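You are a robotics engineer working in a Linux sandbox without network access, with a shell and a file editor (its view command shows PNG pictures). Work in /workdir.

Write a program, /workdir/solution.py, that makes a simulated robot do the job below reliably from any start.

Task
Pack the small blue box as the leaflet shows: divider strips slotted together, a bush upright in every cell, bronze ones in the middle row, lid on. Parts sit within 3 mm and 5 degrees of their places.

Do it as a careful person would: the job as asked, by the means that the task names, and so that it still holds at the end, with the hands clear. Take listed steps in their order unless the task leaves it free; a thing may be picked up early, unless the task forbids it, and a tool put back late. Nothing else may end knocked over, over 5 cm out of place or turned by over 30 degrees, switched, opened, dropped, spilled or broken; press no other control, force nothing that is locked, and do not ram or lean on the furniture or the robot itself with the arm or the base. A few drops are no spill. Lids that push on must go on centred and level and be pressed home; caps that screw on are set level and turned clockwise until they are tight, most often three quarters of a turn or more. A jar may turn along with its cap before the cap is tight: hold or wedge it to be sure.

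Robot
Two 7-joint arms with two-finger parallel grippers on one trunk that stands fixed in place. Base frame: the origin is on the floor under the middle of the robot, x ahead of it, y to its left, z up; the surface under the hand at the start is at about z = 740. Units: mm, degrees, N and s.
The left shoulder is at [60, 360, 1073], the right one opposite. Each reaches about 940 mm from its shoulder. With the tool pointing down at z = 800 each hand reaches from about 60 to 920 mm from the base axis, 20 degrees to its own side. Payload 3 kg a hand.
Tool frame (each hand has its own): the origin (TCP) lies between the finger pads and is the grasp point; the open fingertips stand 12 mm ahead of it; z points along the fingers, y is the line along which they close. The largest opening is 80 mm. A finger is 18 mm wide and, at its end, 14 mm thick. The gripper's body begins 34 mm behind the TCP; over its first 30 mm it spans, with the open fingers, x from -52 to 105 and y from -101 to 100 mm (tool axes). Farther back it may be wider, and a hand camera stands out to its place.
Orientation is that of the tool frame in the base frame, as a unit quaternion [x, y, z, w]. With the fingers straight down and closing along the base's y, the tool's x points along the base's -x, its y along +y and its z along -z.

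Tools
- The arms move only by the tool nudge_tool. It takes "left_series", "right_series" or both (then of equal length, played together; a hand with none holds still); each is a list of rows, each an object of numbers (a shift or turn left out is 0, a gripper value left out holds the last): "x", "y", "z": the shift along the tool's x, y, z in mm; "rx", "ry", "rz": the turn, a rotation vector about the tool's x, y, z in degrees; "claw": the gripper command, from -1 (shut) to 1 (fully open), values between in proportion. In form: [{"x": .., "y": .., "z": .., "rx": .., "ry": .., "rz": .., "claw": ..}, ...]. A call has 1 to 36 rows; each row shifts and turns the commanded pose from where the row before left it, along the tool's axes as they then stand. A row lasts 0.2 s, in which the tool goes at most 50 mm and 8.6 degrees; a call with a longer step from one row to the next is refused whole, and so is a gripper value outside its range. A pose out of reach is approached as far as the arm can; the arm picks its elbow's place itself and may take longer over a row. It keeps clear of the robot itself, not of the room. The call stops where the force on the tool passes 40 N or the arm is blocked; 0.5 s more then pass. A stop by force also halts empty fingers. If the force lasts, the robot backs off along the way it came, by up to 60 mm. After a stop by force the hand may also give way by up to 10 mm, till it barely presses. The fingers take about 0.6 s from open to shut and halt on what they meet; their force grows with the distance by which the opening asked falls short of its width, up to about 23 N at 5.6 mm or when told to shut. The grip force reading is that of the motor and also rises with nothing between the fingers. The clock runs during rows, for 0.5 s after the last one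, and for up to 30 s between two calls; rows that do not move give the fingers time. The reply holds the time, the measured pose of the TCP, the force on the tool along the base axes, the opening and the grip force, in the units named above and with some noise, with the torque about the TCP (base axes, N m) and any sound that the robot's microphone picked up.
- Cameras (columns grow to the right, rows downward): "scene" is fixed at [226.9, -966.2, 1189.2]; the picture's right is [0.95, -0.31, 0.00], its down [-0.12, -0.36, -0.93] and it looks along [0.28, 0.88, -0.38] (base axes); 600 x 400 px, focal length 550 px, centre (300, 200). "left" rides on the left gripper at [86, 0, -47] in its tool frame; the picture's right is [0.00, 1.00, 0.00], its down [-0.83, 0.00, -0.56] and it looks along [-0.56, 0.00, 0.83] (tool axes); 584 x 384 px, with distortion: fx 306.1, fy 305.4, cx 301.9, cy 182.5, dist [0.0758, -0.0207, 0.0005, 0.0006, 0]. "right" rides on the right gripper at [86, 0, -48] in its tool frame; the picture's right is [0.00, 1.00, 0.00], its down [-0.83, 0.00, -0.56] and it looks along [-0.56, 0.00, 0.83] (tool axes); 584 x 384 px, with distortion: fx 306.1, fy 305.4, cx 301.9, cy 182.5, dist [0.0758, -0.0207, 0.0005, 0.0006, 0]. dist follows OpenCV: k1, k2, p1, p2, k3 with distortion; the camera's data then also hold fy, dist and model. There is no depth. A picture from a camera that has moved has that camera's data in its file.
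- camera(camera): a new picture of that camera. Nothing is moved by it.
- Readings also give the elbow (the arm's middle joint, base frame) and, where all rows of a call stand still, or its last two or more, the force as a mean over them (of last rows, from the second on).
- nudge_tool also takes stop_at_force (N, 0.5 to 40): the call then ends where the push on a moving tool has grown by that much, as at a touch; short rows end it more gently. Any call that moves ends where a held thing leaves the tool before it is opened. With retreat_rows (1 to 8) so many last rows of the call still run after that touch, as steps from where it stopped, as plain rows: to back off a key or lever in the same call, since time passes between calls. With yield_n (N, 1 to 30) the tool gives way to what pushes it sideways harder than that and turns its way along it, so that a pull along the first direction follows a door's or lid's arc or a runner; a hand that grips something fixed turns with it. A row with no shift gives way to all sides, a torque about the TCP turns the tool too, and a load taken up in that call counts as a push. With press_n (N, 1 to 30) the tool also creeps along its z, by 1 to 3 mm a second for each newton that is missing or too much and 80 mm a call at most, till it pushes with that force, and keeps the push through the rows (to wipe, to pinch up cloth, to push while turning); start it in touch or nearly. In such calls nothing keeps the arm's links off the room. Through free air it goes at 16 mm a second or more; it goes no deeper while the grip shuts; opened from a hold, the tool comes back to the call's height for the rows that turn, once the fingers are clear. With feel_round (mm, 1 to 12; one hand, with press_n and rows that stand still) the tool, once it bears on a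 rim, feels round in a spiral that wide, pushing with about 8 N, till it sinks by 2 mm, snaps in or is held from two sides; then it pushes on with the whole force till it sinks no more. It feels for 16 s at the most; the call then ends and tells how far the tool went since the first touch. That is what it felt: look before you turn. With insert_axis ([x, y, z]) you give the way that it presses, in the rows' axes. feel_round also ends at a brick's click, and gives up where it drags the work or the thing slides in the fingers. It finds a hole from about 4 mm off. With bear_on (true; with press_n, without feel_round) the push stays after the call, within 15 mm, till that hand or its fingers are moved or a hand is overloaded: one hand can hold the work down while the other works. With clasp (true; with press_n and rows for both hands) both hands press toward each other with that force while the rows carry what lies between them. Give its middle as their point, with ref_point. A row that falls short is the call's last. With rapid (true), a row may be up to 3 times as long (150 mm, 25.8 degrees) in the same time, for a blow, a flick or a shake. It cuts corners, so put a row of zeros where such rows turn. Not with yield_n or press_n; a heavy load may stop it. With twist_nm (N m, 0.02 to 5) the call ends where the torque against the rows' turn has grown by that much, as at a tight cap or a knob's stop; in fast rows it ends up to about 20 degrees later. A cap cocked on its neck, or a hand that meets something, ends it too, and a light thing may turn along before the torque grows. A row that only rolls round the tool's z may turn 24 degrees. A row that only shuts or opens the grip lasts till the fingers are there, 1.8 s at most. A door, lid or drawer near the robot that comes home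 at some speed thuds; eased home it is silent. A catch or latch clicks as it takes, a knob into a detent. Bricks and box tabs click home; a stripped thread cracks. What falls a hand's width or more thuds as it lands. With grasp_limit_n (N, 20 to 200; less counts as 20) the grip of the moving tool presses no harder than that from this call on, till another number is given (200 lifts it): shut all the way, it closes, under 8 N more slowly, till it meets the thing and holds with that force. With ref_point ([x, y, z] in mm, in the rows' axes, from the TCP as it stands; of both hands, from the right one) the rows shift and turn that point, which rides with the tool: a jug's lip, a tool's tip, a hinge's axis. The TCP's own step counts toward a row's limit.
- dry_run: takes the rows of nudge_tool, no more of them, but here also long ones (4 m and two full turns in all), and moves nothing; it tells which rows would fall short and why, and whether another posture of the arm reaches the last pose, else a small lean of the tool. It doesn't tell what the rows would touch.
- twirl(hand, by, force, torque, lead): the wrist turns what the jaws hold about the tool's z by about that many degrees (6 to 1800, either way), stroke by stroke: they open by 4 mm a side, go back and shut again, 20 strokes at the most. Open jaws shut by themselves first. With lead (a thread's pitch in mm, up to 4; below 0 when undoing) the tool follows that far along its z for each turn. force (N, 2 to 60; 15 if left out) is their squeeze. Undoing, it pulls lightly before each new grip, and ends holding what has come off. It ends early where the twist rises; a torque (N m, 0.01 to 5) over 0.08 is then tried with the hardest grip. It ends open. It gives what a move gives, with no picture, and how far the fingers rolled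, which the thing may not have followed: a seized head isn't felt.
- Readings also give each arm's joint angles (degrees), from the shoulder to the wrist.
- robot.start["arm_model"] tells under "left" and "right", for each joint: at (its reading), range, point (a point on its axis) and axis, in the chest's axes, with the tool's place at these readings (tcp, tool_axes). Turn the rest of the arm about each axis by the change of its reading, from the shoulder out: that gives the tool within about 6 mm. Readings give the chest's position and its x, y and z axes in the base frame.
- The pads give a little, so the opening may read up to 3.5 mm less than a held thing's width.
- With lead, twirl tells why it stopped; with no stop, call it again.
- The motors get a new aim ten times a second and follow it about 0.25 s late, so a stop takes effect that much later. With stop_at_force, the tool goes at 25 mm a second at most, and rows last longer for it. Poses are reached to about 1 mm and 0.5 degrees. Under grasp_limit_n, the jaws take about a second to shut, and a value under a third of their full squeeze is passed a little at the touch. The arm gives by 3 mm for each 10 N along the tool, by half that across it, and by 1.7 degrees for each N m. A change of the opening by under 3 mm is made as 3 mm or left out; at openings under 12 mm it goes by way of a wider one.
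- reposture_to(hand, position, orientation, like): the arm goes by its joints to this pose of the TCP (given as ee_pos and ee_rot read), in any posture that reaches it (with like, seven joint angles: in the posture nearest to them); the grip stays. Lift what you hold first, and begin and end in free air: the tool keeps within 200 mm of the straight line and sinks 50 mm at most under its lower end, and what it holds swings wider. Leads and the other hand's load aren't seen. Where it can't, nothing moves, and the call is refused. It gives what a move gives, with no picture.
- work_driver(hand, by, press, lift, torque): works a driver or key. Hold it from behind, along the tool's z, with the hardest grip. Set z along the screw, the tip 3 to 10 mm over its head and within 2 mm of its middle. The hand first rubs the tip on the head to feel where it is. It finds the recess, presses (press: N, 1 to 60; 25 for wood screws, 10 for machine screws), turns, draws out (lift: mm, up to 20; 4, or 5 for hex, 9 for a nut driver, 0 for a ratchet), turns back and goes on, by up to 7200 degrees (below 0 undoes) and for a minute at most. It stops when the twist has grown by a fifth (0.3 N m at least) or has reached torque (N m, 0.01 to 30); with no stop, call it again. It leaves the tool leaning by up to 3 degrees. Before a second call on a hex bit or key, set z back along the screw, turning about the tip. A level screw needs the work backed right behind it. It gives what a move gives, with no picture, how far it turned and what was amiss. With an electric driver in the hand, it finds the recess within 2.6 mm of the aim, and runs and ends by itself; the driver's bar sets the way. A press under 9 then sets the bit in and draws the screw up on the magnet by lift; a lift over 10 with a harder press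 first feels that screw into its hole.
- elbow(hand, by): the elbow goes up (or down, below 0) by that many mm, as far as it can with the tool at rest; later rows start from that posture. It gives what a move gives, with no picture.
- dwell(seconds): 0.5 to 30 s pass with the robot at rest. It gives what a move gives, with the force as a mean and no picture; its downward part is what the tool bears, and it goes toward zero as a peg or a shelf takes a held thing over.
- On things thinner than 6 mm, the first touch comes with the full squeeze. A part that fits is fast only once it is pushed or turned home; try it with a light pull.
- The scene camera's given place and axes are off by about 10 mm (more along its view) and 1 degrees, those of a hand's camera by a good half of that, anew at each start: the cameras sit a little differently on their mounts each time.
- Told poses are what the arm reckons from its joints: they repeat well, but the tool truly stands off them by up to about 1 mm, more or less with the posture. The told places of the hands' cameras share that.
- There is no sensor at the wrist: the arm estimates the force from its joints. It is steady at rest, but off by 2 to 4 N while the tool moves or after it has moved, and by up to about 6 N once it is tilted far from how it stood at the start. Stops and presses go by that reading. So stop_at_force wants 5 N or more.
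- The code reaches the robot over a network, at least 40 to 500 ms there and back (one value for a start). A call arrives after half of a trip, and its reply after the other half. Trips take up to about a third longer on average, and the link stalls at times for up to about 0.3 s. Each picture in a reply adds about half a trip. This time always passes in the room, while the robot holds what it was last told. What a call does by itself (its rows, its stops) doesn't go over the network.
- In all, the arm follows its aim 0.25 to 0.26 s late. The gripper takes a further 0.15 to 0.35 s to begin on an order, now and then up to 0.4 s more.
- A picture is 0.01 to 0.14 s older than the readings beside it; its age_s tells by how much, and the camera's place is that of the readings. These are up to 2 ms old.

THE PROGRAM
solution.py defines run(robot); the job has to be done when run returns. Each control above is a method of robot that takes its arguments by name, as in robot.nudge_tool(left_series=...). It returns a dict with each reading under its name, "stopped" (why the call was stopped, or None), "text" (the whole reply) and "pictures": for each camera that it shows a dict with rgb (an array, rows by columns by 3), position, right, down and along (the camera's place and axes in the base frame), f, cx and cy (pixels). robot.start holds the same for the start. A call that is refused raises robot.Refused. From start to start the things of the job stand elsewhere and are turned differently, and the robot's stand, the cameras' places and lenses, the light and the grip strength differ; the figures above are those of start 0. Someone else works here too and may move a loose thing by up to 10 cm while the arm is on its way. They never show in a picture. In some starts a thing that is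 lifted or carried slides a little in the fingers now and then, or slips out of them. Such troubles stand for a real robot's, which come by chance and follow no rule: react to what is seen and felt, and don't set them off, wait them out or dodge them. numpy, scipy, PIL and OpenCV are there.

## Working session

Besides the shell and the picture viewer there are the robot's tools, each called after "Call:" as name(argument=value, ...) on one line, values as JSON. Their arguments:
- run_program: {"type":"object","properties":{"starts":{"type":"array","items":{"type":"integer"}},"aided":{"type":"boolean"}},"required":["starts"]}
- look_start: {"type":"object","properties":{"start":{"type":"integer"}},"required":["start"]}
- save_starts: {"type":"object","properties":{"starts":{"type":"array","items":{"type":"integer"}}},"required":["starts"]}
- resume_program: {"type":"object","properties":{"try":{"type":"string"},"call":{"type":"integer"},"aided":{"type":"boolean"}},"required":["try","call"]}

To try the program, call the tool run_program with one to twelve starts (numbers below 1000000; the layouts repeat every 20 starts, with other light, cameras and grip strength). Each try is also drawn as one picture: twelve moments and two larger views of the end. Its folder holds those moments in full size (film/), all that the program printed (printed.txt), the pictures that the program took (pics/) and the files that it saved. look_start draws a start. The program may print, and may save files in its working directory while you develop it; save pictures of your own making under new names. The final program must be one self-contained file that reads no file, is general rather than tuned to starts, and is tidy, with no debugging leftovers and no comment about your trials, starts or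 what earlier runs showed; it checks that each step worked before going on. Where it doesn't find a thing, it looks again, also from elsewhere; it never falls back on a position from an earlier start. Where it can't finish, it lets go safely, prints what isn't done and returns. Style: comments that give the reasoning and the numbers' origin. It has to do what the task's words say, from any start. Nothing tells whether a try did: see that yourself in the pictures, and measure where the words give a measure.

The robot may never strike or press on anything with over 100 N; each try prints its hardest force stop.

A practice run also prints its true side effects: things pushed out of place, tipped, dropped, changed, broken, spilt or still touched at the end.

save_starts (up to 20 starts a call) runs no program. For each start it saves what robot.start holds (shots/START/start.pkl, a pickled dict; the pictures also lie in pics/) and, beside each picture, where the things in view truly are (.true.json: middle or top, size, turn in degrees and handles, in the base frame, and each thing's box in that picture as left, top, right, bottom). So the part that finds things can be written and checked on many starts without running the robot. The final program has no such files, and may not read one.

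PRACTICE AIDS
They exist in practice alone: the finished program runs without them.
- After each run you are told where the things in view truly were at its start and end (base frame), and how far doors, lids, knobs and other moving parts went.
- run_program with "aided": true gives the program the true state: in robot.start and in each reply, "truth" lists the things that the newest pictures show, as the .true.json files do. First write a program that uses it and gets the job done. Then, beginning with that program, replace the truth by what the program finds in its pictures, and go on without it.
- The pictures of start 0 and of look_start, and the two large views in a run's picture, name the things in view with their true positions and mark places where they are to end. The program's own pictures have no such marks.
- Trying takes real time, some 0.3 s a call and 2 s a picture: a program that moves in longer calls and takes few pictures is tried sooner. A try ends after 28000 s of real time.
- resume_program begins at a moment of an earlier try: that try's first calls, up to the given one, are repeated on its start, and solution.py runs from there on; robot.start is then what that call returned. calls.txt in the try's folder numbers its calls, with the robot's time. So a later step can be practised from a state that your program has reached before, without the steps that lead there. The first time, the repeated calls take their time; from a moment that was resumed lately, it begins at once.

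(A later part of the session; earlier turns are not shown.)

Call:
run_program(starts=[0,1,4,5,6,7,9,10], aided=true)

```text
start 0: the program ran to its end; ended at 629 s after 333 calls; force stops 0; side effects: none; picture: runs/008_start0/film.png
truly, at the start (base frame, mm): small transit box middle [541.0, 18.0, 763.0], turned -89.0 degrees; long divider strip middle [440.0, 223.0, 762.0], turned -67.0 degrees; long divider strip middle [467.0, 235.0, 762.0], turned -67.0 degrees; short divider strip middle [357.0, 189.0, 762.0], turned -67.0 degrees; short divider strip middle [384.0, 200.0, 762.0], turned -67.0 degrees; short divider strip middle [412.0, 212.0, 762.0], turned -67.0 degrees; steel bush middle [526.0, -200.0, 760.0], turned -59.0 degrees; steel bush middle [417.0, -381.0, 760.0], turned 4.0 degrees; steel bush middle [413.0, -194.0, 760.0], turned -78.0 degrees; steel bush middle [366.0, -302.0, 760.0], turned 67.0 degrees; bronze bush middle [648.0, -426.0, 760.0], turned -71.0 degrees; bronze bush middle [646.0, -488.0, 760.0], turned 110.0 degrees; bronze bush middle [504.0, -449.0, 760.0], turned 62.0 degrees; bronze bush middle [612.0, -186.0, 760.0], turned -92.0 degrees; steel bush middle [687.0, -236.0, 760.0], turned 94.0 degrees; steel bush middle [684.0, -170.0, 760.0], turned 7.0 degrees
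truly, at the end (base frame, mm): small transit box middle [541.0, 16.0, 763.0], turned -89.0 degrees; long divider strip middle [563.0, 17.0, 760.0], turned -89.0 degrees; long divider strip middle [519.0, 16.0, 760.0], turned -89.0 degrees; short divider strip middle [541.0, 16.0, 760.0], turned 1.0 degrees; short divider strip middle [541.0, -28.0, 760.0], turned 1.0 degrees; short divider strip middle [540.0, 60.0, 760.0], turned 1.0 degrees; steel bush middle [585.0, -6.0, 764.0], turned 134.0 degrees; steel bush middle [495.0, 38.0, 764.0], turned -131.0 degrees; steel bush middle [498.0, -50.0, 764.0], turned 28.0 degrees; steel bush middle [497.0, -6.0, 764.0], turned 107.0 degrees; bronze bush middle [540.0, 82.0, 764.0], turned -24.0 degrees; bronze bush middle [541.0, 40.0, 764.0], turned 158.0 degrees; bronze bush middle [541.0, -6.0, 764.0], turned 105.0 degrees; bronze bush middle [542.0, -49.0, 764.0], turned 13.0 degrees; steel bush middle [496.0, 83.0, 764.0], turned 110.0 degrees; steel bush middle [584.0, 40.0, 764.0], turned 51.0 degrees
Setback: a bush isn't where it was
t 628.9 real 781 looks 100

start 1: the program ran to its end; ended at 594 s after 300 calls; force stops 0; side effects: none; picture: runs/008_start1/film.png
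truly, at the start (base frame, mm): small transit box middle [507.0, -63.0, 763.0], turned 24.0 degrees; long divider strip middle [545.0, 249.0, 762.0], turned -87.0 degrees; long divider strip middle [575.0, 250.0, 762.0], turned -87.0 degrees; short divider strip middle [456.0, 244.0, 762.0], turned -87.0 degrees; short divider strip middle [485.0, 246.0, 762.0], turned -87.0 degrees; short divider strip middle [515.0, 247.0, 762.0], turned -87.0 degrees; steel bush middle [505.0, -412.0, 760.0], turned 83.0 degrees; steel bush middle [546.0, -265.0, 760.0], turned -11.0 degrees; steel bush middle [485.0, -349.0, 760.0], turned 126.0 degrees; steel bush middle [642.0, -268.0, 760.0], turned 131.0 degrees; bronze bush middle [626.0, -466.0, 760.0], turned 44.0 degrees; bronze bush middle [719.0, -349.0, 760.0], turned -97.0 degrees; bronze bush middle [703.0, -23.0, 760.0], turned -63.0 degrees; bronze bush middle [663.0, -360.0, 760.0], turned -8.0 degrees; steel bush middle [487.0, -508.0, 760.0], turned 17.0 degrees; steel bush middle [741.0, -290.0, 760.0], turned -63.0 degrees
truly, at the end (base frame, mm): small transit box middle [508.0, -70.0, 763.0], turned 24.0 degrees; long divider strip middle [517.0, -91.0, 760.0], turned -156.0 degrees; long divider strip middle [499.0, -51.0, 760.0], turned -156.0 degrees; short divider strip middle [508.0, -70.0, 760.0], turned -65.0 degrees; short divider strip middle [468.0, -89.0, 760.0], turned -66.0 degrees; short divider strip middle [548.0, -53.0, 760.0], turned -65.0 degrees; steel bush middle [470.0, -39.0, 764.0], turned -61.0 degrees; steel bush middle [587.0, -84.0, 764.0], turned 104.0 degrees; steel bush middle [430.0, -57.0, 764.0], turned 62.0 degrees; steel bush middle [547.0, -102.0, 764.0], turned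 -114.0 degrees; bronze bush middle [528.0, -61.0, 764.0], turned 81.0 degrees; bronze bush middle [488.0, -79.0, 764.0], turned -71.0 degrees; bronze bush middle [447.0, -97.0, 764.0], turned -127.0 degrees; bronze bush middle [568.0, -44.0, 764.0], turned 29.0 degrees; steel bush middle [510.0, -21.0, 764.0], turned -21.0 degrees; steel bush middle [550.0, -2.0, 764.0], turned -115.0 degrees
t 594.2 real 700 looks 85

start 4: the program ran to its end; ended at 465 s after 279 calls; force stops 0; side effects: db bush2 is still touched; picture: runs/008_start4/film.png
truly, at the start (base frame, mm): small transit box middle [699.0, -56.0, 763.0], turned -83.0 degrees; long divider strip middle [573.0, 172.0, 762.0], turned -86.0 degrees; long divider strip middle [603.0, 174.0, 762.0], turned -86.0 degrees; short divider strip middle [483.0, 165.0, 762.0], turned -86.0 degrees; short divider strip middle [513.0, 168.0, 762.0], turned -86.0 degrees; short divider strip middle [543.0, 170.0, 762.0], turned -86.0 degrees; steel bush middle [578.0, -48.0, 760.0], turned -81.0 degrees; steel bush middle [679.0, -206.0, 760.0], turned 119.0 degrees; steel bush middle [519.0, 8.0, 760.0], turned -6.0 degrees; steel bush middle [766.0, -232.0, 760.0], turned 14.0 degrees; bronze bush middle [747.0, -292.0, 760.0], turned -178.0 degrees; bronze bush middle [669.0, -398.0, 760.0], turned 64.0 degrees; bronze bush middle [846.0, -421.0, 760.0], turned -124.0 degrees; bronze bush middle [512.0, -156.0, 760.0], turned 116.0 degrees; steel bush middle [543.0, -389.0, 760.0], turned 88.0 degrees; steel bush middle [693.0, -482.0, 760.0], turned 39.0 degrees
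truly, at the end (base frame, mm): small transit box middle [696.0, -45.0, 763.0], turned -83.0 degrees; long divider strip middle [718.0, -42.0, 760.0], turned -83.0 degrees; long divider strip middle [675.0, -47.0, 760.0], turned -83.0 degrees; short divider strip middle [696.0, -45.0, 760.0], turned -173.0 degrees; short divider strip middle [702.0, -89.0, 760.0], turned -173.0 degrees; short divider strip middle [691.0, -1.0, 760.0], turned -173.0 degrees; steel bush middle [749.0, -105.0, 764.0], turned -175.0 degrees; steel bush middle [743.0, -62.0, 764.0], turned 48.0 degrees; steel bush middle [743.0, -61.0, 804.0], turned -1.0 degrees; steel bush middle [766.0, -232.0, 760.0], turned 14.0 degrees; bronze bush middle [688.0, 19.0, 764.0], turned -150.0 degrees; bronze bush middle [700.0, -66.0, 764.0], turned 102.0 degrees; bronze bush middle [692.0, -23.0, 764.0], turned -56.0 degrees; bronze bush middle [704.0, -110.0, 764.0], turned 122.0 degrees; steel bush middle [543.0, -389.0, 760.0], turned 88.0 degrees; steel bush middle [693.0, -482.0, 760.0], turned 39.0 degrees
Setback: the box isn't where it was
Setback: the bush didn't go in
Not finished: still holding
t 464.4 real 567 looks 87

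start 5: the program ran to its end; ended at 706 s after 381 calls; force stops 0; side effects: none; picture: runs/008_start5/film.png
truly, at the start (base frame, mm): small transit box middle [647.0, 52.0, 763.0], turned 7.0 degrees; long divider strip middle [635.0, 266.0, 762.0], turned -99.0 degrees; long divider strip middle [665.0, 261.0, 762.0], turned -99.0 degrees; short divider strip middle [547.0, 280.0, 762.0], turned -99.0 degrees; short divider strip middle [576.0, 275.0, 762.0], turned -99.0 degrees; short divider strip middle [606.0, 270.0, 762.0], turned -99.0 degrees; steel bush middle [573.0, -96.0, 760.0], turned 63.0 degrees; steel bush middle [696.0, -283.0, 760.0], turned -92.0 degrees; steel bush middle [547.0, -269.0, 760.0], turned -77.0 degrees; steel bush middle [768.0, -440.0, 760.0], turned 2.0 degrees; bronze bush middle [643.0, -222.0, 760.0], turned 73.0 degrees; bronze bush middle [741.0, -158.0, 760.0], turned 47.0 degrees; bronze bush middle [573.0, -210.0, 760.0], turned -179.0 degrees; bronze bush middle [695.0, -413.0, 760.0], turned -6.0 degrees; steel bush middle [570.0, -350.0, 760.0], turned -148.0 degrees; steel bush middle [885.0, -326.0, 760.0], turned -87.0 degrees
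truly, at the end (base frame, mm): small transit box middle [643.0, 52.0, 763.0], turned 7.0 degrees; long divider strip middle [646.0, 30.0, 760.0], turned -173.0 degrees; long divider strip middle [641.0, 73.0, 760.0], turned -173.0 degrees; short divider strip middle [644.0, 51.0, 760.0], turned -83.0 degrees; short divider strip middle [600.0, 46.0, 760.0], turned -83.0 degrees; short divider strip middle [687.0, 57.0, 760.0], turned -83.0 degrees; steel bush middle [584.0, -1.0, 764.0], turned 73.0 degrees; steel bush middle [671.0, 11.0, 764.0], turned -71.0 degrees; steel bush middle [628.0, 5.0, 764.0], turned 131.0 degrees; steel bush middle [747.0, -335.0, 758.0], turned 0.0 degrees; bronze bush middle [622.0, 49.0, 764.0], turned 96.0 degrees; bronze bush middle [579.0, 43.0, 764.0], turned 70.0 degrees; bronze bush middle [710.0, 59.0, 764.0], turned 112.0 degrees; bronze bush middle [666.0, 55.0, 764.0], turned 33.0 degrees; steel bush middle [574.0, 87.0, 764.0], turned -20.0 degrees; steel bush middle [617.0, 93.0, 764.0], turned -84.0 degrees
Setback: the right arm was stopped on its way
Setback: the right arm was stopped on its way
t 705.9 real 827 looks 114

start 6: the program ran to its end; ended at 497 s after 256 calls; force stops 0; side effects: db bush0 is still touched; picture: runs/008_start6/film.png
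truly, at the start (base frame, mm): small transit box middle [705.0, -2.0, 763.0], turned 92.0 degrees; long divider strip middle [606.0, 226.0, 762.0], turned -71.0 degrees; long divider strip middle [635.0, 236.0, 762.0], turned -71.0 degrees; short divider strip middle [521.0, 197.0, 762.0], turned -71.0 degrees; short divider strip middle [549.0, 207.0, 762.0], turned -71.0 degrees; short divider strip middle [578.0, 216.0, 762.0], turned -71.0 degrees; steel bush middle [595.0, -223.0, 760.0], turned 156.0 degrees; steel bush middle [712.0, -316.0, 760.0], turned 24.0 degrees; steel bush middle [759.0, -535.0, 760.0], turned -141.0 degrees; steel bush middle [539.0, -387.0, 760.0], turned -36.0 degrees; bronze bush middle [771.0, -386.0, 760.0], turned -41.0 degrees; bronze bush middle [852.0, -401.0, 760.0], turned 124.0 degrees; bronze bush middle [647.0, -399.0, 760.0], turned -83.0 degrees; bronze bush middle [509.0, -474.0, 760.0], turned 159.0 degrees; steel bush middle [658.0, -518.0, 760.0], turned 93.0 degrees; steel bush middle [574.0, -300.0, 760.0], turned 42.0 degrees
truly, at the end (base frame, mm): small transit box middle [694.0, 0.0, 763.0], turned 92.0 degrees; long divider strip middle [716.0, 1.0, 760.0], turned -88.0 degrees; long divider strip middle [672.0, -1.0, 760.0], turned -88.0 degrees; short divider strip middle [694.0, -1.0, 760.0], turned 2.0 degrees; short divider strip middle [695.0, -45.0, 760.0], turned 2.0 degrees; short divider strip middle [693.0, 43.0, 760.0], turned 2.0 degrees; steel bush middle [736.0, 64.0, 796.0], turned 96.0 degrees; steel bush middle [712.0, -316.0, 760.0], turned 24.0 degrees; bronze bush middle [698.0, -68.0, 764.0], turned 0.0 degrees; bronze bush middle [695.0, -23.0, 764.0], turned -174.0 degrees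; bronze bush middle [690.0, 68.0, 764.0], turned -49.0 degrees; bronze bush middle [692.0, 22.0, 764.0], turned -149.0 degrees; steel bush middle [708.0, -259.0, 760.0], turned -77.0 degrees; steel bush middle [740.0, -64.0, 764.0], turned -137.0 degrees; transit box lid middle [829.0, 275.0, 755.0], turned 99.0 degrees; strip holder middle [584.0, 219.0, 748.0], turned -72.0 degrees
Setback: a bush isn't where it was
Setback: the bush didn't go in
Not finished: still holding
t 496.2 real 561 looks 82

start 7: the program ran to its end; ended at 244 s after 175 calls; force stops 1, the hardest at 40 N; side effects: none; picture: runs/008_start7/film.png
truly, at the start (base frame, mm): small transit box middle [529.0, -17.0, 763.0], turned 7.0 degrees; long divider strip middle [537.0, 231.0, 762.0], turned -129.0 degrees; long divider strip middle [561.0, 213.0, 762.0], turned -129.0 degrees; short divider strip middle [467.0, 288.0, 762.0], turned -129.0 degrees; short divider strip middle [491.0, 269.0, 762.0], turned -129.0 degrees; short divider strip middle [514.0, 250.0, 762.0], turned -129.0 degrees; steel bush middle [451.0, -415.0, 760.0], turned -2.0 degrees; steel bush middle [695.0, -238.0, 760.0], turned -93.0 degrees; steel bush middle [787.0, -353.0, 760.0], turned 153.0 degrees; steel bush middle [604.0, -240.0, 760.0], turned -3.0 degrees; bronze bush middle [581.0, -411.0, 760.0], turned 79.0 degrees; bronze bush middle [652.0, -146.0, 760.0], turned -56.0 degrees; bronze bush middle [545.0, -171.0, 760.0], turned 150.0 degrees; bronze bush middle [593.0, -474.0, 760.0], turned 12.0 degrees; steel bush middle [715.0, -49.0, 760.0], turned -2.0 degrees; steel bush middle [466.0, -152.0, 760.0], turned -167.0 degrees
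truly, at the end (base frame, mm): small transit box middle [530.0, -20.0, 763.0], turned 7.0 degrees; long divider strip middle [533.0, -42.0, 760.0], turned -173.0 degrees; long divider strip middle [528.0, 2.0, 760.0], turned -173.0 degrees; short divider strip middle [530.0, -20.0, 760.0], turned 97.0 degrees; short divider strip middle [487.0, -25.0, 760.0], turned -83.0 degrees; short divider strip middle [515.0, 249.0, 762.0], turned -129.0 degrees; steel bush middle [451.0, -415.0, 760.0], turned -2.0 degrees; steel bush middle [695.0, -238.0, 760.0], turned -93.0 degrees; steel bush middle [787.0, -353.0, 760.0], turned 153.0 degrees; steel bush middle [604.0, -240.0, 760.0], turned -3.0 degrees; bronze bush middle [581.0, -411.0, 760.0], turned 79.0 degrees; bronze bush middle [652.0, -146.0, 760.0], turned -56.0 degrees; bronze bush middle [545.0, -171.0, 760.0], turned 150.0 degrees; bronze bush middle [593.0, -474.0, 760.0], turned 12.0 degrees; steel bush middle [715.0, -49.0, 760.0], turned -2.0 degrees; steel bush middle [466.0, -152.0, 760.0], turned -167.0 degrees
Setback: the strip isn't in its place
Setback: no short strip was found
Not finished: too many setbacks
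t 243.4 real 278 looks 68

start 9: the program ran to its end; ended at 656 s after 330 calls; force stops 0; side effects: none; picture: runs/008_start9/film.png
truly, at the start (base frame, mm): small transit box middle [727.0, -130.0, 763.0], turned 16.0 degrees; long divider strip middle [607.0, 206.0, 762.0], turned -105.0 degrees; long divider strip middle [636.0, 198.0, 762.0], turned -105.0 degrees; short divider strip middle [519.0, 229.0, 762.0], turned -105.0 degrees; short divider strip middle [548.0, 221.0, 762.0], turned -105.0 degrees; short divider strip middle [578.0, 214.0, 762.0], turned -105.0 degrees; steel bush middle [601.0, -307.0, 760.0], turned 154.0 degrees; steel bush middle [778.0, -540.0, 760.0], turned -58.0 degrees; steel bush middle [695.0, 14.0, 760.0], turned 18.0 degrees; steel bush middle [818.0, -347.0, 760.0], turned 97.0 degrees; bronze bush middle [846.0, -553.0, 760.0], turned 79.0 degrees; bronze bush middle [779.0, -407.0, 760.0], turned 25.0 degrees; bronze bush middle [579.0, -479.0, 760.0], turned 22.0 degrees; bronze bush middle [573.0, -105.0, 760.0], turned 171.0 degrees; steel bush middle [640.0, -545.0, 760.0], turned -130.0 degrees; steel bush middle [570.0, -205.0, 760.0], turned -7.0 degrees
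truly, at the end (base frame, mm): small transit box middle [662.0, -93.0, 763.0], turned 17.0 degrees; long divider strip middle [669.0, -114.0, 760.0], turned 17.0 degrees; long divider strip middle [656.0, -72.0, 760.0], turned -163.0 degrees; short divider strip middle [662.0, -93.0, 760.0], turned -73.0 degrees; short divider strip middle [621.0, -105.0, 760.0], turned -73.0 degrees; short divider strip middle [705.0, -80.0, 760.0], turned -73.0 degrees; steel bush middle [655.0, -141.0, 764.0], turned -99.0 degrees; steel bush middle [672.0, -45.0, 764.0], turned -14.0 degrees; steel bush middle [614.0, -154.0, 764.0], turned 8.0 degrees; steel bush middle [697.0, -130.0, 764.0], turned 21.0 degrees; bronze bush middle [641.0, -99.0, 764.0], turned 98.0 degrees; bronze bush middle [600.0, -112.0, 764.0], turned -19.0 degrees; bronze bush middle [727.0, -74.0, 764.0], turned 150.0 degrees; bronze bush middle [523.0, -99.0, 760.0], turned 173.0 degrees; steel bush middle [628.0, -57.0, 764.0], turned -83.0 degrees; steel bush middle [739.0, -116.0, 764.0], turned -100.0 degrees
t 655.5 real 751 looks 91

start 10: the program ran to its end; ended at 563 s after 368 calls; force stops 0; side effects: none; picture: runs/008_start10/film.png
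truly, at the start (base frame, mm): small transit box middle [482.0, -50.0, 763.0], turned -161.0 degrees; long divider strip middle [448.0, 198.0, 762.0], turned -81.0 degrees; long divider strip middle [478.0, 203.0, 762.0], turned -81.0 degrees; short divider strip middle [359.0, 184.0, 762.0], turned -81.0 degrees; short divider strip middle [389.0, 189.0, 762.0], turned -81.0 degrees; short divider strip middle [418.0, 193.0, 762.0], turned -81.0 degrees; steel bush middle [428.0, -415.0, 760.0], turned 77.0 degrees; steel bush middle [365.0, -322.0, 760.0], turned 20.0 degrees; steel bush middle [338.0, -151.0, 760.0], turned 87.0 degrees; steel bush middle [349.0, -421.0, 760.0], turned -46.0 degrees; bronze bush middle [643.0, -160.0, 760.0], turned -26.0 degrees; bronze bush middle [635.0, -307.0, 760.0], turned 157.0 degrees; bronze bush middle [397.0, -257.0, 760.0], turned 45.0 degrees; bronze bush middle [520.0, -238.0, 760.0], turned 55.0 degrees; steel bush middle [469.0, -352.0, 760.0], turned 176.0 degrees; steel bush middle [430.0, -515.0, 760.0], turned -4.0 degrees
truly, at the end (base frame, mm): small transit box middle [483.0, -55.0, 763.0], turned -161.0 degrees; long divider strip middle [491.0, -76.0, 760.0], turned -161.0 degrees; long divider strip middle [477.0, -34.0, 760.0], turned -161.0 degrees; short divider strip middle [483.0, -55.0, 760.0], turned -71.0 degrees; short divider strip middle [442.0, -70.0, 760.0], turned -71.0 degrees; short divider strip middle [525.0, -41.0, 760.0], turned -71.0 degrees; steel bush middle [407.0, -35.0, 764.0], turned 135.0 degrees; steel bush middle [560.0, -75.0, 764.0], turned 156.0 degrees; steel bush middle [435.0, -118.0, 764.0], turned -84.0 degrees; steel bush middle [447.0, -20.0, 764.0],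 turned -73.0 degrees; bronze bush middle [545.0, -33.0, 764.0], turned -74.0 degrees; bronze bush middle [504.0, -47.0, 764.0], turned -164.0 degrees; bronze bush middle [463.0, -62.0, 764.0], turned 67.0 degrees; bronze bush middle [421.0, -77.0, 764.0], turned 93.0 degrees; steel bush middle [518.0, -90.0, 764.0], turned 120.0 degrees; steel bush middle [490.0, -6.0, 764.0], turned 64.0 degrees
Setback: a bush isn't where it was
Setback: the right arm was stopped on its way
t 563.1 real 748 looks 115
```

```bash
cd /workdir; ls; ls dev runs; wc -l dev/p1.py dev/p2.py dev/p3.py dev/tail.py; cat dev/mk.sh; cat dev/p1.py
```

```text
dev
pics
runs
shots
solution.py
start0
dev:
exlib.py
m1.py
m2.py
mk.sh
mont.py
off.py
p1.py
p2.py
p3.py
t1.py
t10.py
t11.py
t12.py
t13.py
t14.py
t15.py
t16.py
t2.py
t3.py
t4.py
t5.py
t6.py
t7.py
t8.py
t9.py
tail.py
v0.py
vw.py

runs:
002_start0
003_start0
004_start0
004_start1
004_start10
004_start3
004_start5
004_start8
005_start0
005_start1
005_start3
006_start0
006_start1
006_start5
007_start0
007_start1
007_start2
007_start3
007_start4
007_start5
008_start0
008_start1
008_start10
008_start4
008_start5
008_start6
008_start7
008_start9
  378 dev/p1.py
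  356 dev/p2.py
  619 dev/p3.py
   62 dev/tail.py
 1415 total
#!/bin/bash
cd /workdir; cat dev/p1.py dev/p2.py dev/p3.py > solution.py
[ "$1" = final ] || cat dev/tail.py >> solution.py
python -m py_compile solution.py && rm -rf __pycache__; wc -l solution.py
"""Pack the small blue box: two long strips, three short strips, four bronze bushes in the
middle row, eight steel bushes, lid (the leaflet's order).

The left hand sets the strips and the lid, the right hand the bushes. Everything is found with
the hand cameras, which are first calibrated on the box. Units: mm, degrees, N; base frame.
"""
import cv2
import numpy as np
from scipy.ndimage import gaussian_filter, map_coordinates, maximum_filter
from scipy.spatial.transform import Rotation

# Sizes of the parts, measured in calibrated pictures.
TABLE = 740.0                             # bench top, from the task; refined per arm
BOX = np.array([178.5, 134.5, 46.6])      # outside; the box's own x runs along its long side
WALL = 2.8
FLOOR = 3.5                               # the box's floor above the bench
PITCH = 44.0                              # from cell to cell and from strip to strip
STRIP_LENGTH = {"long": 171.6, "short": 127.6}
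STRIP_HEIGHT, STRIP_THICK = 32.0, 3.0
SLOT_MOUTH = 3.8                          # half the width of a slot at its chamfered mouth
RACK = np.array([111.0, 140.0, 15.0])     # its x runs along the grooves
RACK_TOP = 38.0                           # top edge of a strip that stands in the rack
RACK_PITCH = 30.0
BUSH_OUT, BUSH_IN, BUSH_HEIGHT = 18.0, 14.0, 40.0
LID = np.array([185.0, 141.0])
SKIRT = 8.5                               # how far the lid comes down over the box's walls
HANDLE = np.array([54.8, 13.3, 16.3])     # as its outline shows it, edges rounded off
HANDLE_TOP = 29.2                         # above the lower edge of the skirt
BENCH_COLOUR = np.array([190.0, 158.0, 115.0])   # pictures are balanced to give the bench this

UP = np.array([0.0, 0.0, 1.0])


class GiveUp(Exception):
    """The job can't be finished."""


class Setback(Exception):
    """A step went wrong; it can be tried again after a fresh look."""


# ---------------------------------------------------------------------------- geometry

def turn(axis, degrees):
    return Rotation.from_euler(axis, degrees, degrees=True).as_matrix()


def rotvec(degrees):
    return Rotation.from_rotvec(degrees, degrees=True).as_matrix()


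def as_rotvec(matrix):
    return Rotation.from_matrix(matrix).as_rotvec(degrees=True)


def heading(degrees):
    return np.array([np.cos(np.radians(degrees)), np.sin(np.radians(degrees)), 0.0])


def bearing(vector):
    return np.degrees(np.arctan2(vector[1], vector[0]))


def wrap(angle, period=360.0):
    return (angle + period / 2) % period - period / 2


def at(point, z):
    return np.array([point[0], point[1], z], float)


def apart(a, b):
    return float(np.hypot(a[0] - b[0], a[1] - b[1]))


class Pose:
    """A frame: origin p and axes R (columns)."""

    def __init__(self, p, R):
        self.p, self.R = np.array(p, float), np.array(R, float)

    @staticmethod
    def flat(x, y, z, yaw):
        return Pose([x, y, z], turn("z", yaw))

    @property
    def yaw(self):
        return bearing(self.R[:, 0])

    def __call__(self, points):
        return np.asarray(points, float) @ self.R.T + self.p

    def __mul__(self, other):
        return Pose(self(other.p), self.R @ other.R)

    def inverse(self):
        return Pose(-self.p @ self.R, self.R.T)

    def local(self, points):
        return (np.asarray(points, float) - self.p) @ self.R

    def raised(self, by):
        return Pose(self.p + by * UP, self.R)

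    def nudged(self, six):
        """Shifted and turned in its own axes by x, y, z, rx, ry, rz."""
        return self * Pose(six[:3], rotvec(six[3:6]))


def tool_pose(point, yaw, pitch=0.0):
    """Fingers down. The camera looks toward the yaw; the pitch tips its view downward."""
    return Pose(point, turn("z", yaw) @ turn("y", pitch + 180.0))


def tool_yaw(pose):
    return bearing(pose.R[:, 1]) - 90.0


# ---------------------------------------------------------------------------- pictures

class View:
    """One picture of a hand camera, corrected by that arm's latest calibration."""

    def __init__(self, picture, arm):
        self.arm = arm
        self.raw = picture["rgb"]
        axes = np.array([picture["right"], picture["down"], picture["along"]]).T
        self.told = Pose(picture["position"], Rotation.from_matrix(axes).as_matrix())
        self.f = np.array([picture["f"], picture.get("fy", picture["f"])])
        # The centre is told from the picture's corner; array indices count pixel middles.
        self.centre = np.array([picture["cx"], picture["cy"]]) - 0.5
        self.dist = np.array(picture.get("dist", np.zeros(5)), float)
        self.opening = arm.opening

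    @property
    def rgb(self):
        return self.raw * self.arm.balance.astype(np.float32)

    @property
    def camera(self):
        return self.told * self.arm.camera_error

    @property
    def tool(self):
        return self.told * self.arm.mount.inverse()

    def project(self, points):
        q = self.camera.local(points)
        depth = np.maximum(q[..., 2], 1.0)
        x, y = q[..., 0] / depth, q[..., 1] / depth
        k1, k2, p1, p2, k3 = self.dist
        r2 = np.minimum(x * x + y * y, 2.0)   # the polynomial folds back outside the picture
        gain = 1 + r2 * (k1 + r2 * (k2 + r2 * k3))
        u = x * gain + 2 * p1 * x * y + p2 * (r2 + 2 * x * x)
        v = y * gain + p1 * (r2 + 2 * y * y) + 2 * p2 * x * y
        return np.stack([u, v], -1) * self.f + self.centre

    def outline(self, points, margin=0):
        """Mask of the pixels that a convex body covers."""
        mask = np.zeros(self.raw.shape[:2], np.uint8)
        pixels = np.clip(self.project(points), -3000, 3000).astype(np.float32)
        cv2.fillConvexPoly(mask, np.round(cv2.convexHull(pixels)).astype(np.int32), 1)
        return cv2.dilate(mask, np.ones((2 * margin + 1,) * 2, np.uint8)) > 0

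    def clear(self, bodies=()):
        """Mask of the pixels hidden neither by the fingers nor by the given bodies."""
        hidden = np.zeros(self.raw.shape[:2], bool)
        for side in (-1, 1):
            for section in (((13, 14), (-9, 16)), ((-8, 16), (-34, 34))):    # (z, thickness)
                corners = [[x, side * (self.opening / 2 + y), z] for z, thick in section
                           for x in (-10, 10) for y in (-1, thick)]
                hidden |= self.outline(self.tool(corners), 3)
        for body in bodies:
            hidden |= self.outline(body, 4)
        return ~hidden

    def sample(self, image, pixels, outside=np.nan):
        where = [pixels[..., 1], pixels[..., 0]]
        if image.ndim == 2:
            return map_coordinates(image, where, output=np.float32, order=1, cval=outside)
        return np.stack([self.sample(image[..., c], pixels, outside) for c in range(3)], -1)

    def sees(self, points, clear=None):
        clear = self.clear() if clear is None else clear
        return self.sample(clear.astype(np.float32), self.project(points), 0.0) > 0.99

    def rectified(self, points):
        """The picture laid on a grid of points, and where on the grid it shows something."""
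        pixels = self.project(points).astype(np.float32)
        image = cv2.remap(self.rgb, pixels, None, cv2.INTER_LINEAR,
                          borderMode=cv2.BORDER_REPLICATE)
        return image, cv2.remap(self.clear().astype(np.float32), pixels, None,
                                cv2.INTER_LINEAR) > 0.99


class Grid:
    """A level raster; rows run along the base's x and columns along its y."""

    def __init__(self, low, high, step):
        self.low, self.step = np.array(low[:2], float), step
        xs, ys = (np.arange(low[i], high[i], step) for i in (0, 1))
        self.xy = np.stack(np.meshgrid(xs, ys, indexing="ij"), -1)
        self.shape = self.xy.shape[:2]

    def points(self, z):
        return np.dstack([self.xy, np.full(self.shape, z)])

    def share(self, views, z, test):
        """For each cell, the share of the views in which test(colour) holds, and their count."""
        hits, count = np.zeros(self.shape), np.zeros(self.shape)
        for view in views:
            image, seen = view.rectified(self.points(z))
            hits += test(image) & seen
            count += seen
        return hits / np.maximum(count, 1), count

    def blobs(self, mask):
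        """Area, middle, long side, short side and yaw of each blob, the largest first."""
        count, labels, stats, _ = cv2.connectedComponentsWithStats(mask.astype(np.uint8))
        found = []
        for k in range(1, count):
            area = stats[k, cv2.CC_STAT_AREA] * self.step ** 2
            if area > 100:
                middle, (a, b), yaw = cv2.minAreaRect(self.xy[labels == k].astype(np.float32))
                found.append((area, np.array(middle), max(a, b) + self.step,
                              min(a, b) + self.step, yaw if a > b else yaw + 90))
        return sorted(found, key=lambda blob: -blob[0])


# All of the bench that the hands can work on.
BENCH = Grid((230, -680), (1030, 560), 2.0)


def warmth(rgb):
    """Red against blue, whatever the brightness: -1 is pure blue, 0 grey, 1 pure orange."""
    return (rgb[..., 0] - rgb[..., 2]) / (rgb[..., 0] + rgb[..., 2] + 8.0)


def is_blue(rgb):
    return warmth(rgb) < -0.35


# ---------------------------------------------------------------------------- edge fitting

class Edges:
    """Points on a model's edges, each with the edge's direction and a way out of the face."""

    def __init__(self, points, along, outward):
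        self.points = np.array(points, float).reshape(-1, 3)
        self.along = np.broadcast_to(np.array(along, float), self.points.shape)
        self.outward = np.broadcast_to(np.array(outward, float), self.points.shape)

    @staticmethod
    def line(a, b, outward, step):
        a, b = np.array(a, float), np.array(b, float)
        length = np.linalg.norm(b - a)
        return Edges(np.linspace(a, b, max(3, int(length / step))), (b - a) / length, outward)

    @staticmethod
    def circle(radius, z, sign, count=72):
        rays = np.array([heading(a) for a in np.arange(count) * 360.0 / count])
        return Edges(rays * radius + z * UP, np.cross(UP, rays), sign * rays)

    @staticmethod
    def join(parts):
        return Edges(*(np.vstack([getattr(part, name) for part in parts])
                       for name in ("points", "along", "outward")))


def block_outline(size, eye, base=0.0, trim=3.0, step=2.5, glossy=True):
    """The edges of a block that make its outline as seen from eye (in the block's frame).

    A glossy face seen at under 15 degrees mirrors the bench, so it doesn't count as seen.
    """
    half = size / 2
    middle = (base + half[2]) * UP
    eye, parts = eye - middle, []
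    grazing = half + glossy * 0.26 * abs(eye[2]) * np.array([1, 1, 0])
    for axis in range(3):
        i, j = (k for k in range(3) if k != axis)
        for si in (-1, 1):
            for sj in (-1, 1):
                if (si * eye[i] > grazing[i]) != (sj * eye[j] > grazing[j]):
                    out = si * np.eye(3)[i] + sj * np.eye(3)[j]
                    run = np.eye(3)[axis] * (half[axis] - trim)
                    parts.append(Edges.line(middle + out * half - run, middle + out * half + run,
                                            out, step))
    return Edges.join(parts)


def blue_border(steps, inside, outside):
    """How strongly a colour step leads from a blue thing to something that isn't blue."""
    within, beyond = inside[..., 2] - inside[..., 0], outside[..., 2] - outside[..., 0]
    return (steps[..., 0] - steps[..., 2]) * (within > 5) * (beyond < 0.6 * within)


def darker_outside(steps, inside, outside):
    return -steps.mean(-1)


def any_border(steps, inside, outside):
    return np.sqrt((steps ** 2).mean(-1))


def search_edges(view, clear, pose, edges, contrast, reach):
    """Look across each model edge, reach pixels to either side, for the real one.

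    Returns the visible model points, the pixels found, the edges' normals in the picture and
    the strength of each find.
    """
    pixels = view.project(pose(edges.points))
    tangent = view.project(pose(edges.points + 0.2 * edges.along)) - pixels
    normal = tangent[:, ::-1] * [1, -1] / (np.linalg.norm(tangent, axis=1)[:, None] + 1e-9)
    out = view.project(pose(edges.points + 0.2 * edges.outward)) - pixels
    normal *= np.where((out * normal).sum(1) < 0, -1, 1)[:, None]
    offsets = np.arange(-reach - 4, reach + 4.1, 0.5)
    track = pixels[:, None] + offsets[:, None] * normal[:, None]
    free = view.sample(clear.astype(np.float32), track, 0.0) > 0.99
    visible = free[:, np.abs(offsets) <= 4].all(1)
    colours = view.sample(view.rgb, track[visible], 0.0)
    free = free[visible, :-8] & free[visible, 8:]
    offsets = offsets[4:-4]
    # A step is taken over 2 pixels, the colours on its two sides 2 pixels away from it.
    response = free * np.maximum(contrast(colours[:, 6:-2] - colours[:, 2:-6],
                                          colours[:, :-8], colours[:, 8:]), 0)
    nearness = np.exp(-0.5 * (offsets / reach) ** 2) * (np.abs(offsets) <= reach)
    peaks = response >= maximum_filter(response, (1, 5))
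    window = (response * peaks * nearness).argmax(1).clip(3, len(offsets) - 4)[:, None]
    window = window + np.arange(-3, 4)
    around = np.take_along_axis(response, window, 1)
    strength = around[:, 3]
    weight = np.maximum(around - 0.5 * strength[:, None], 0) + 1e-9
    shift = (weight * offsets[window]).sum(1) / weight.sum(1)
    found = pixels[visible] + shift[:, None] * normal[visible]
    return edges.points[visible], found, normal[visible], strength


class Fit:
    """Moves a model until its edges lie on those in the pictures.

    place(x, view) gives the model's pose for the parameters x, and edges(eye) its edges as
    seen from a point in its own frame. spread says how far each parameter may plausibly be
    from its first value. Afterwards share is the part of the visible edge points that lie
    within snug pixels of the model, and doubt is each parameter's standard error.
    """

    def __init__(self, views, place, edges, contrast, first, spread, reaches,
                 hidden=(), least=6.0, snug=1.0):
        first, spread = np.array(first, float), np.array(spread, float)
        clear = [view.clear(hidden) for view in views]
        self.x, self.share, self.count, self.doubt = first, 0.0, 0, spread
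        for reach in reaches:
            finds, visible = [], 0
            for view, mask in zip(views, clear):
                pose = place(self.x, view)
                points, pixels, normal, strength = search_edges(
                    view, mask, pose, edges(pose.local(view.camera.p)), contrast, reach)
                good = strength > least
                visible += len(good)
                finds.append((view, points[good], pixels[good], normal[good]))

            def misfit(x):
                return np.concatenate([((view.project(place(x, view)(points)) - pixels)
                                        * normal).sum(1) for view, points, pixels, normal in finds])

            # Cauchy weights, renewed a few times, let stray finds fade out.
            scale = max(0.4, reach / 6)
            for _ in range(4):
                error = misfit(self.x)
                slope = np.array([misfit(self.x + 0.01 * e) - error
                                  for e in np.eye(len(first))]).T / 0.01
                weight = 1 / (1 + (error / scale) ** 2)
                normal_matrix = (slope.T * weight) @ slope + np.diag(spread ** -2)
                pull = slope.T @ (weight * error) + (self.x - first) / spread ** 2
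                self.x = self.x - np.linalg.solve(normal_matrix, pull)
            self.count = int((np.abs(misfit(self.x)) < snug).sum())
            self.share = self.count / max(visible, 1)
            self.doubt = np.sqrt(np.diag(np.linalg.inv(normal_matrix)))
```

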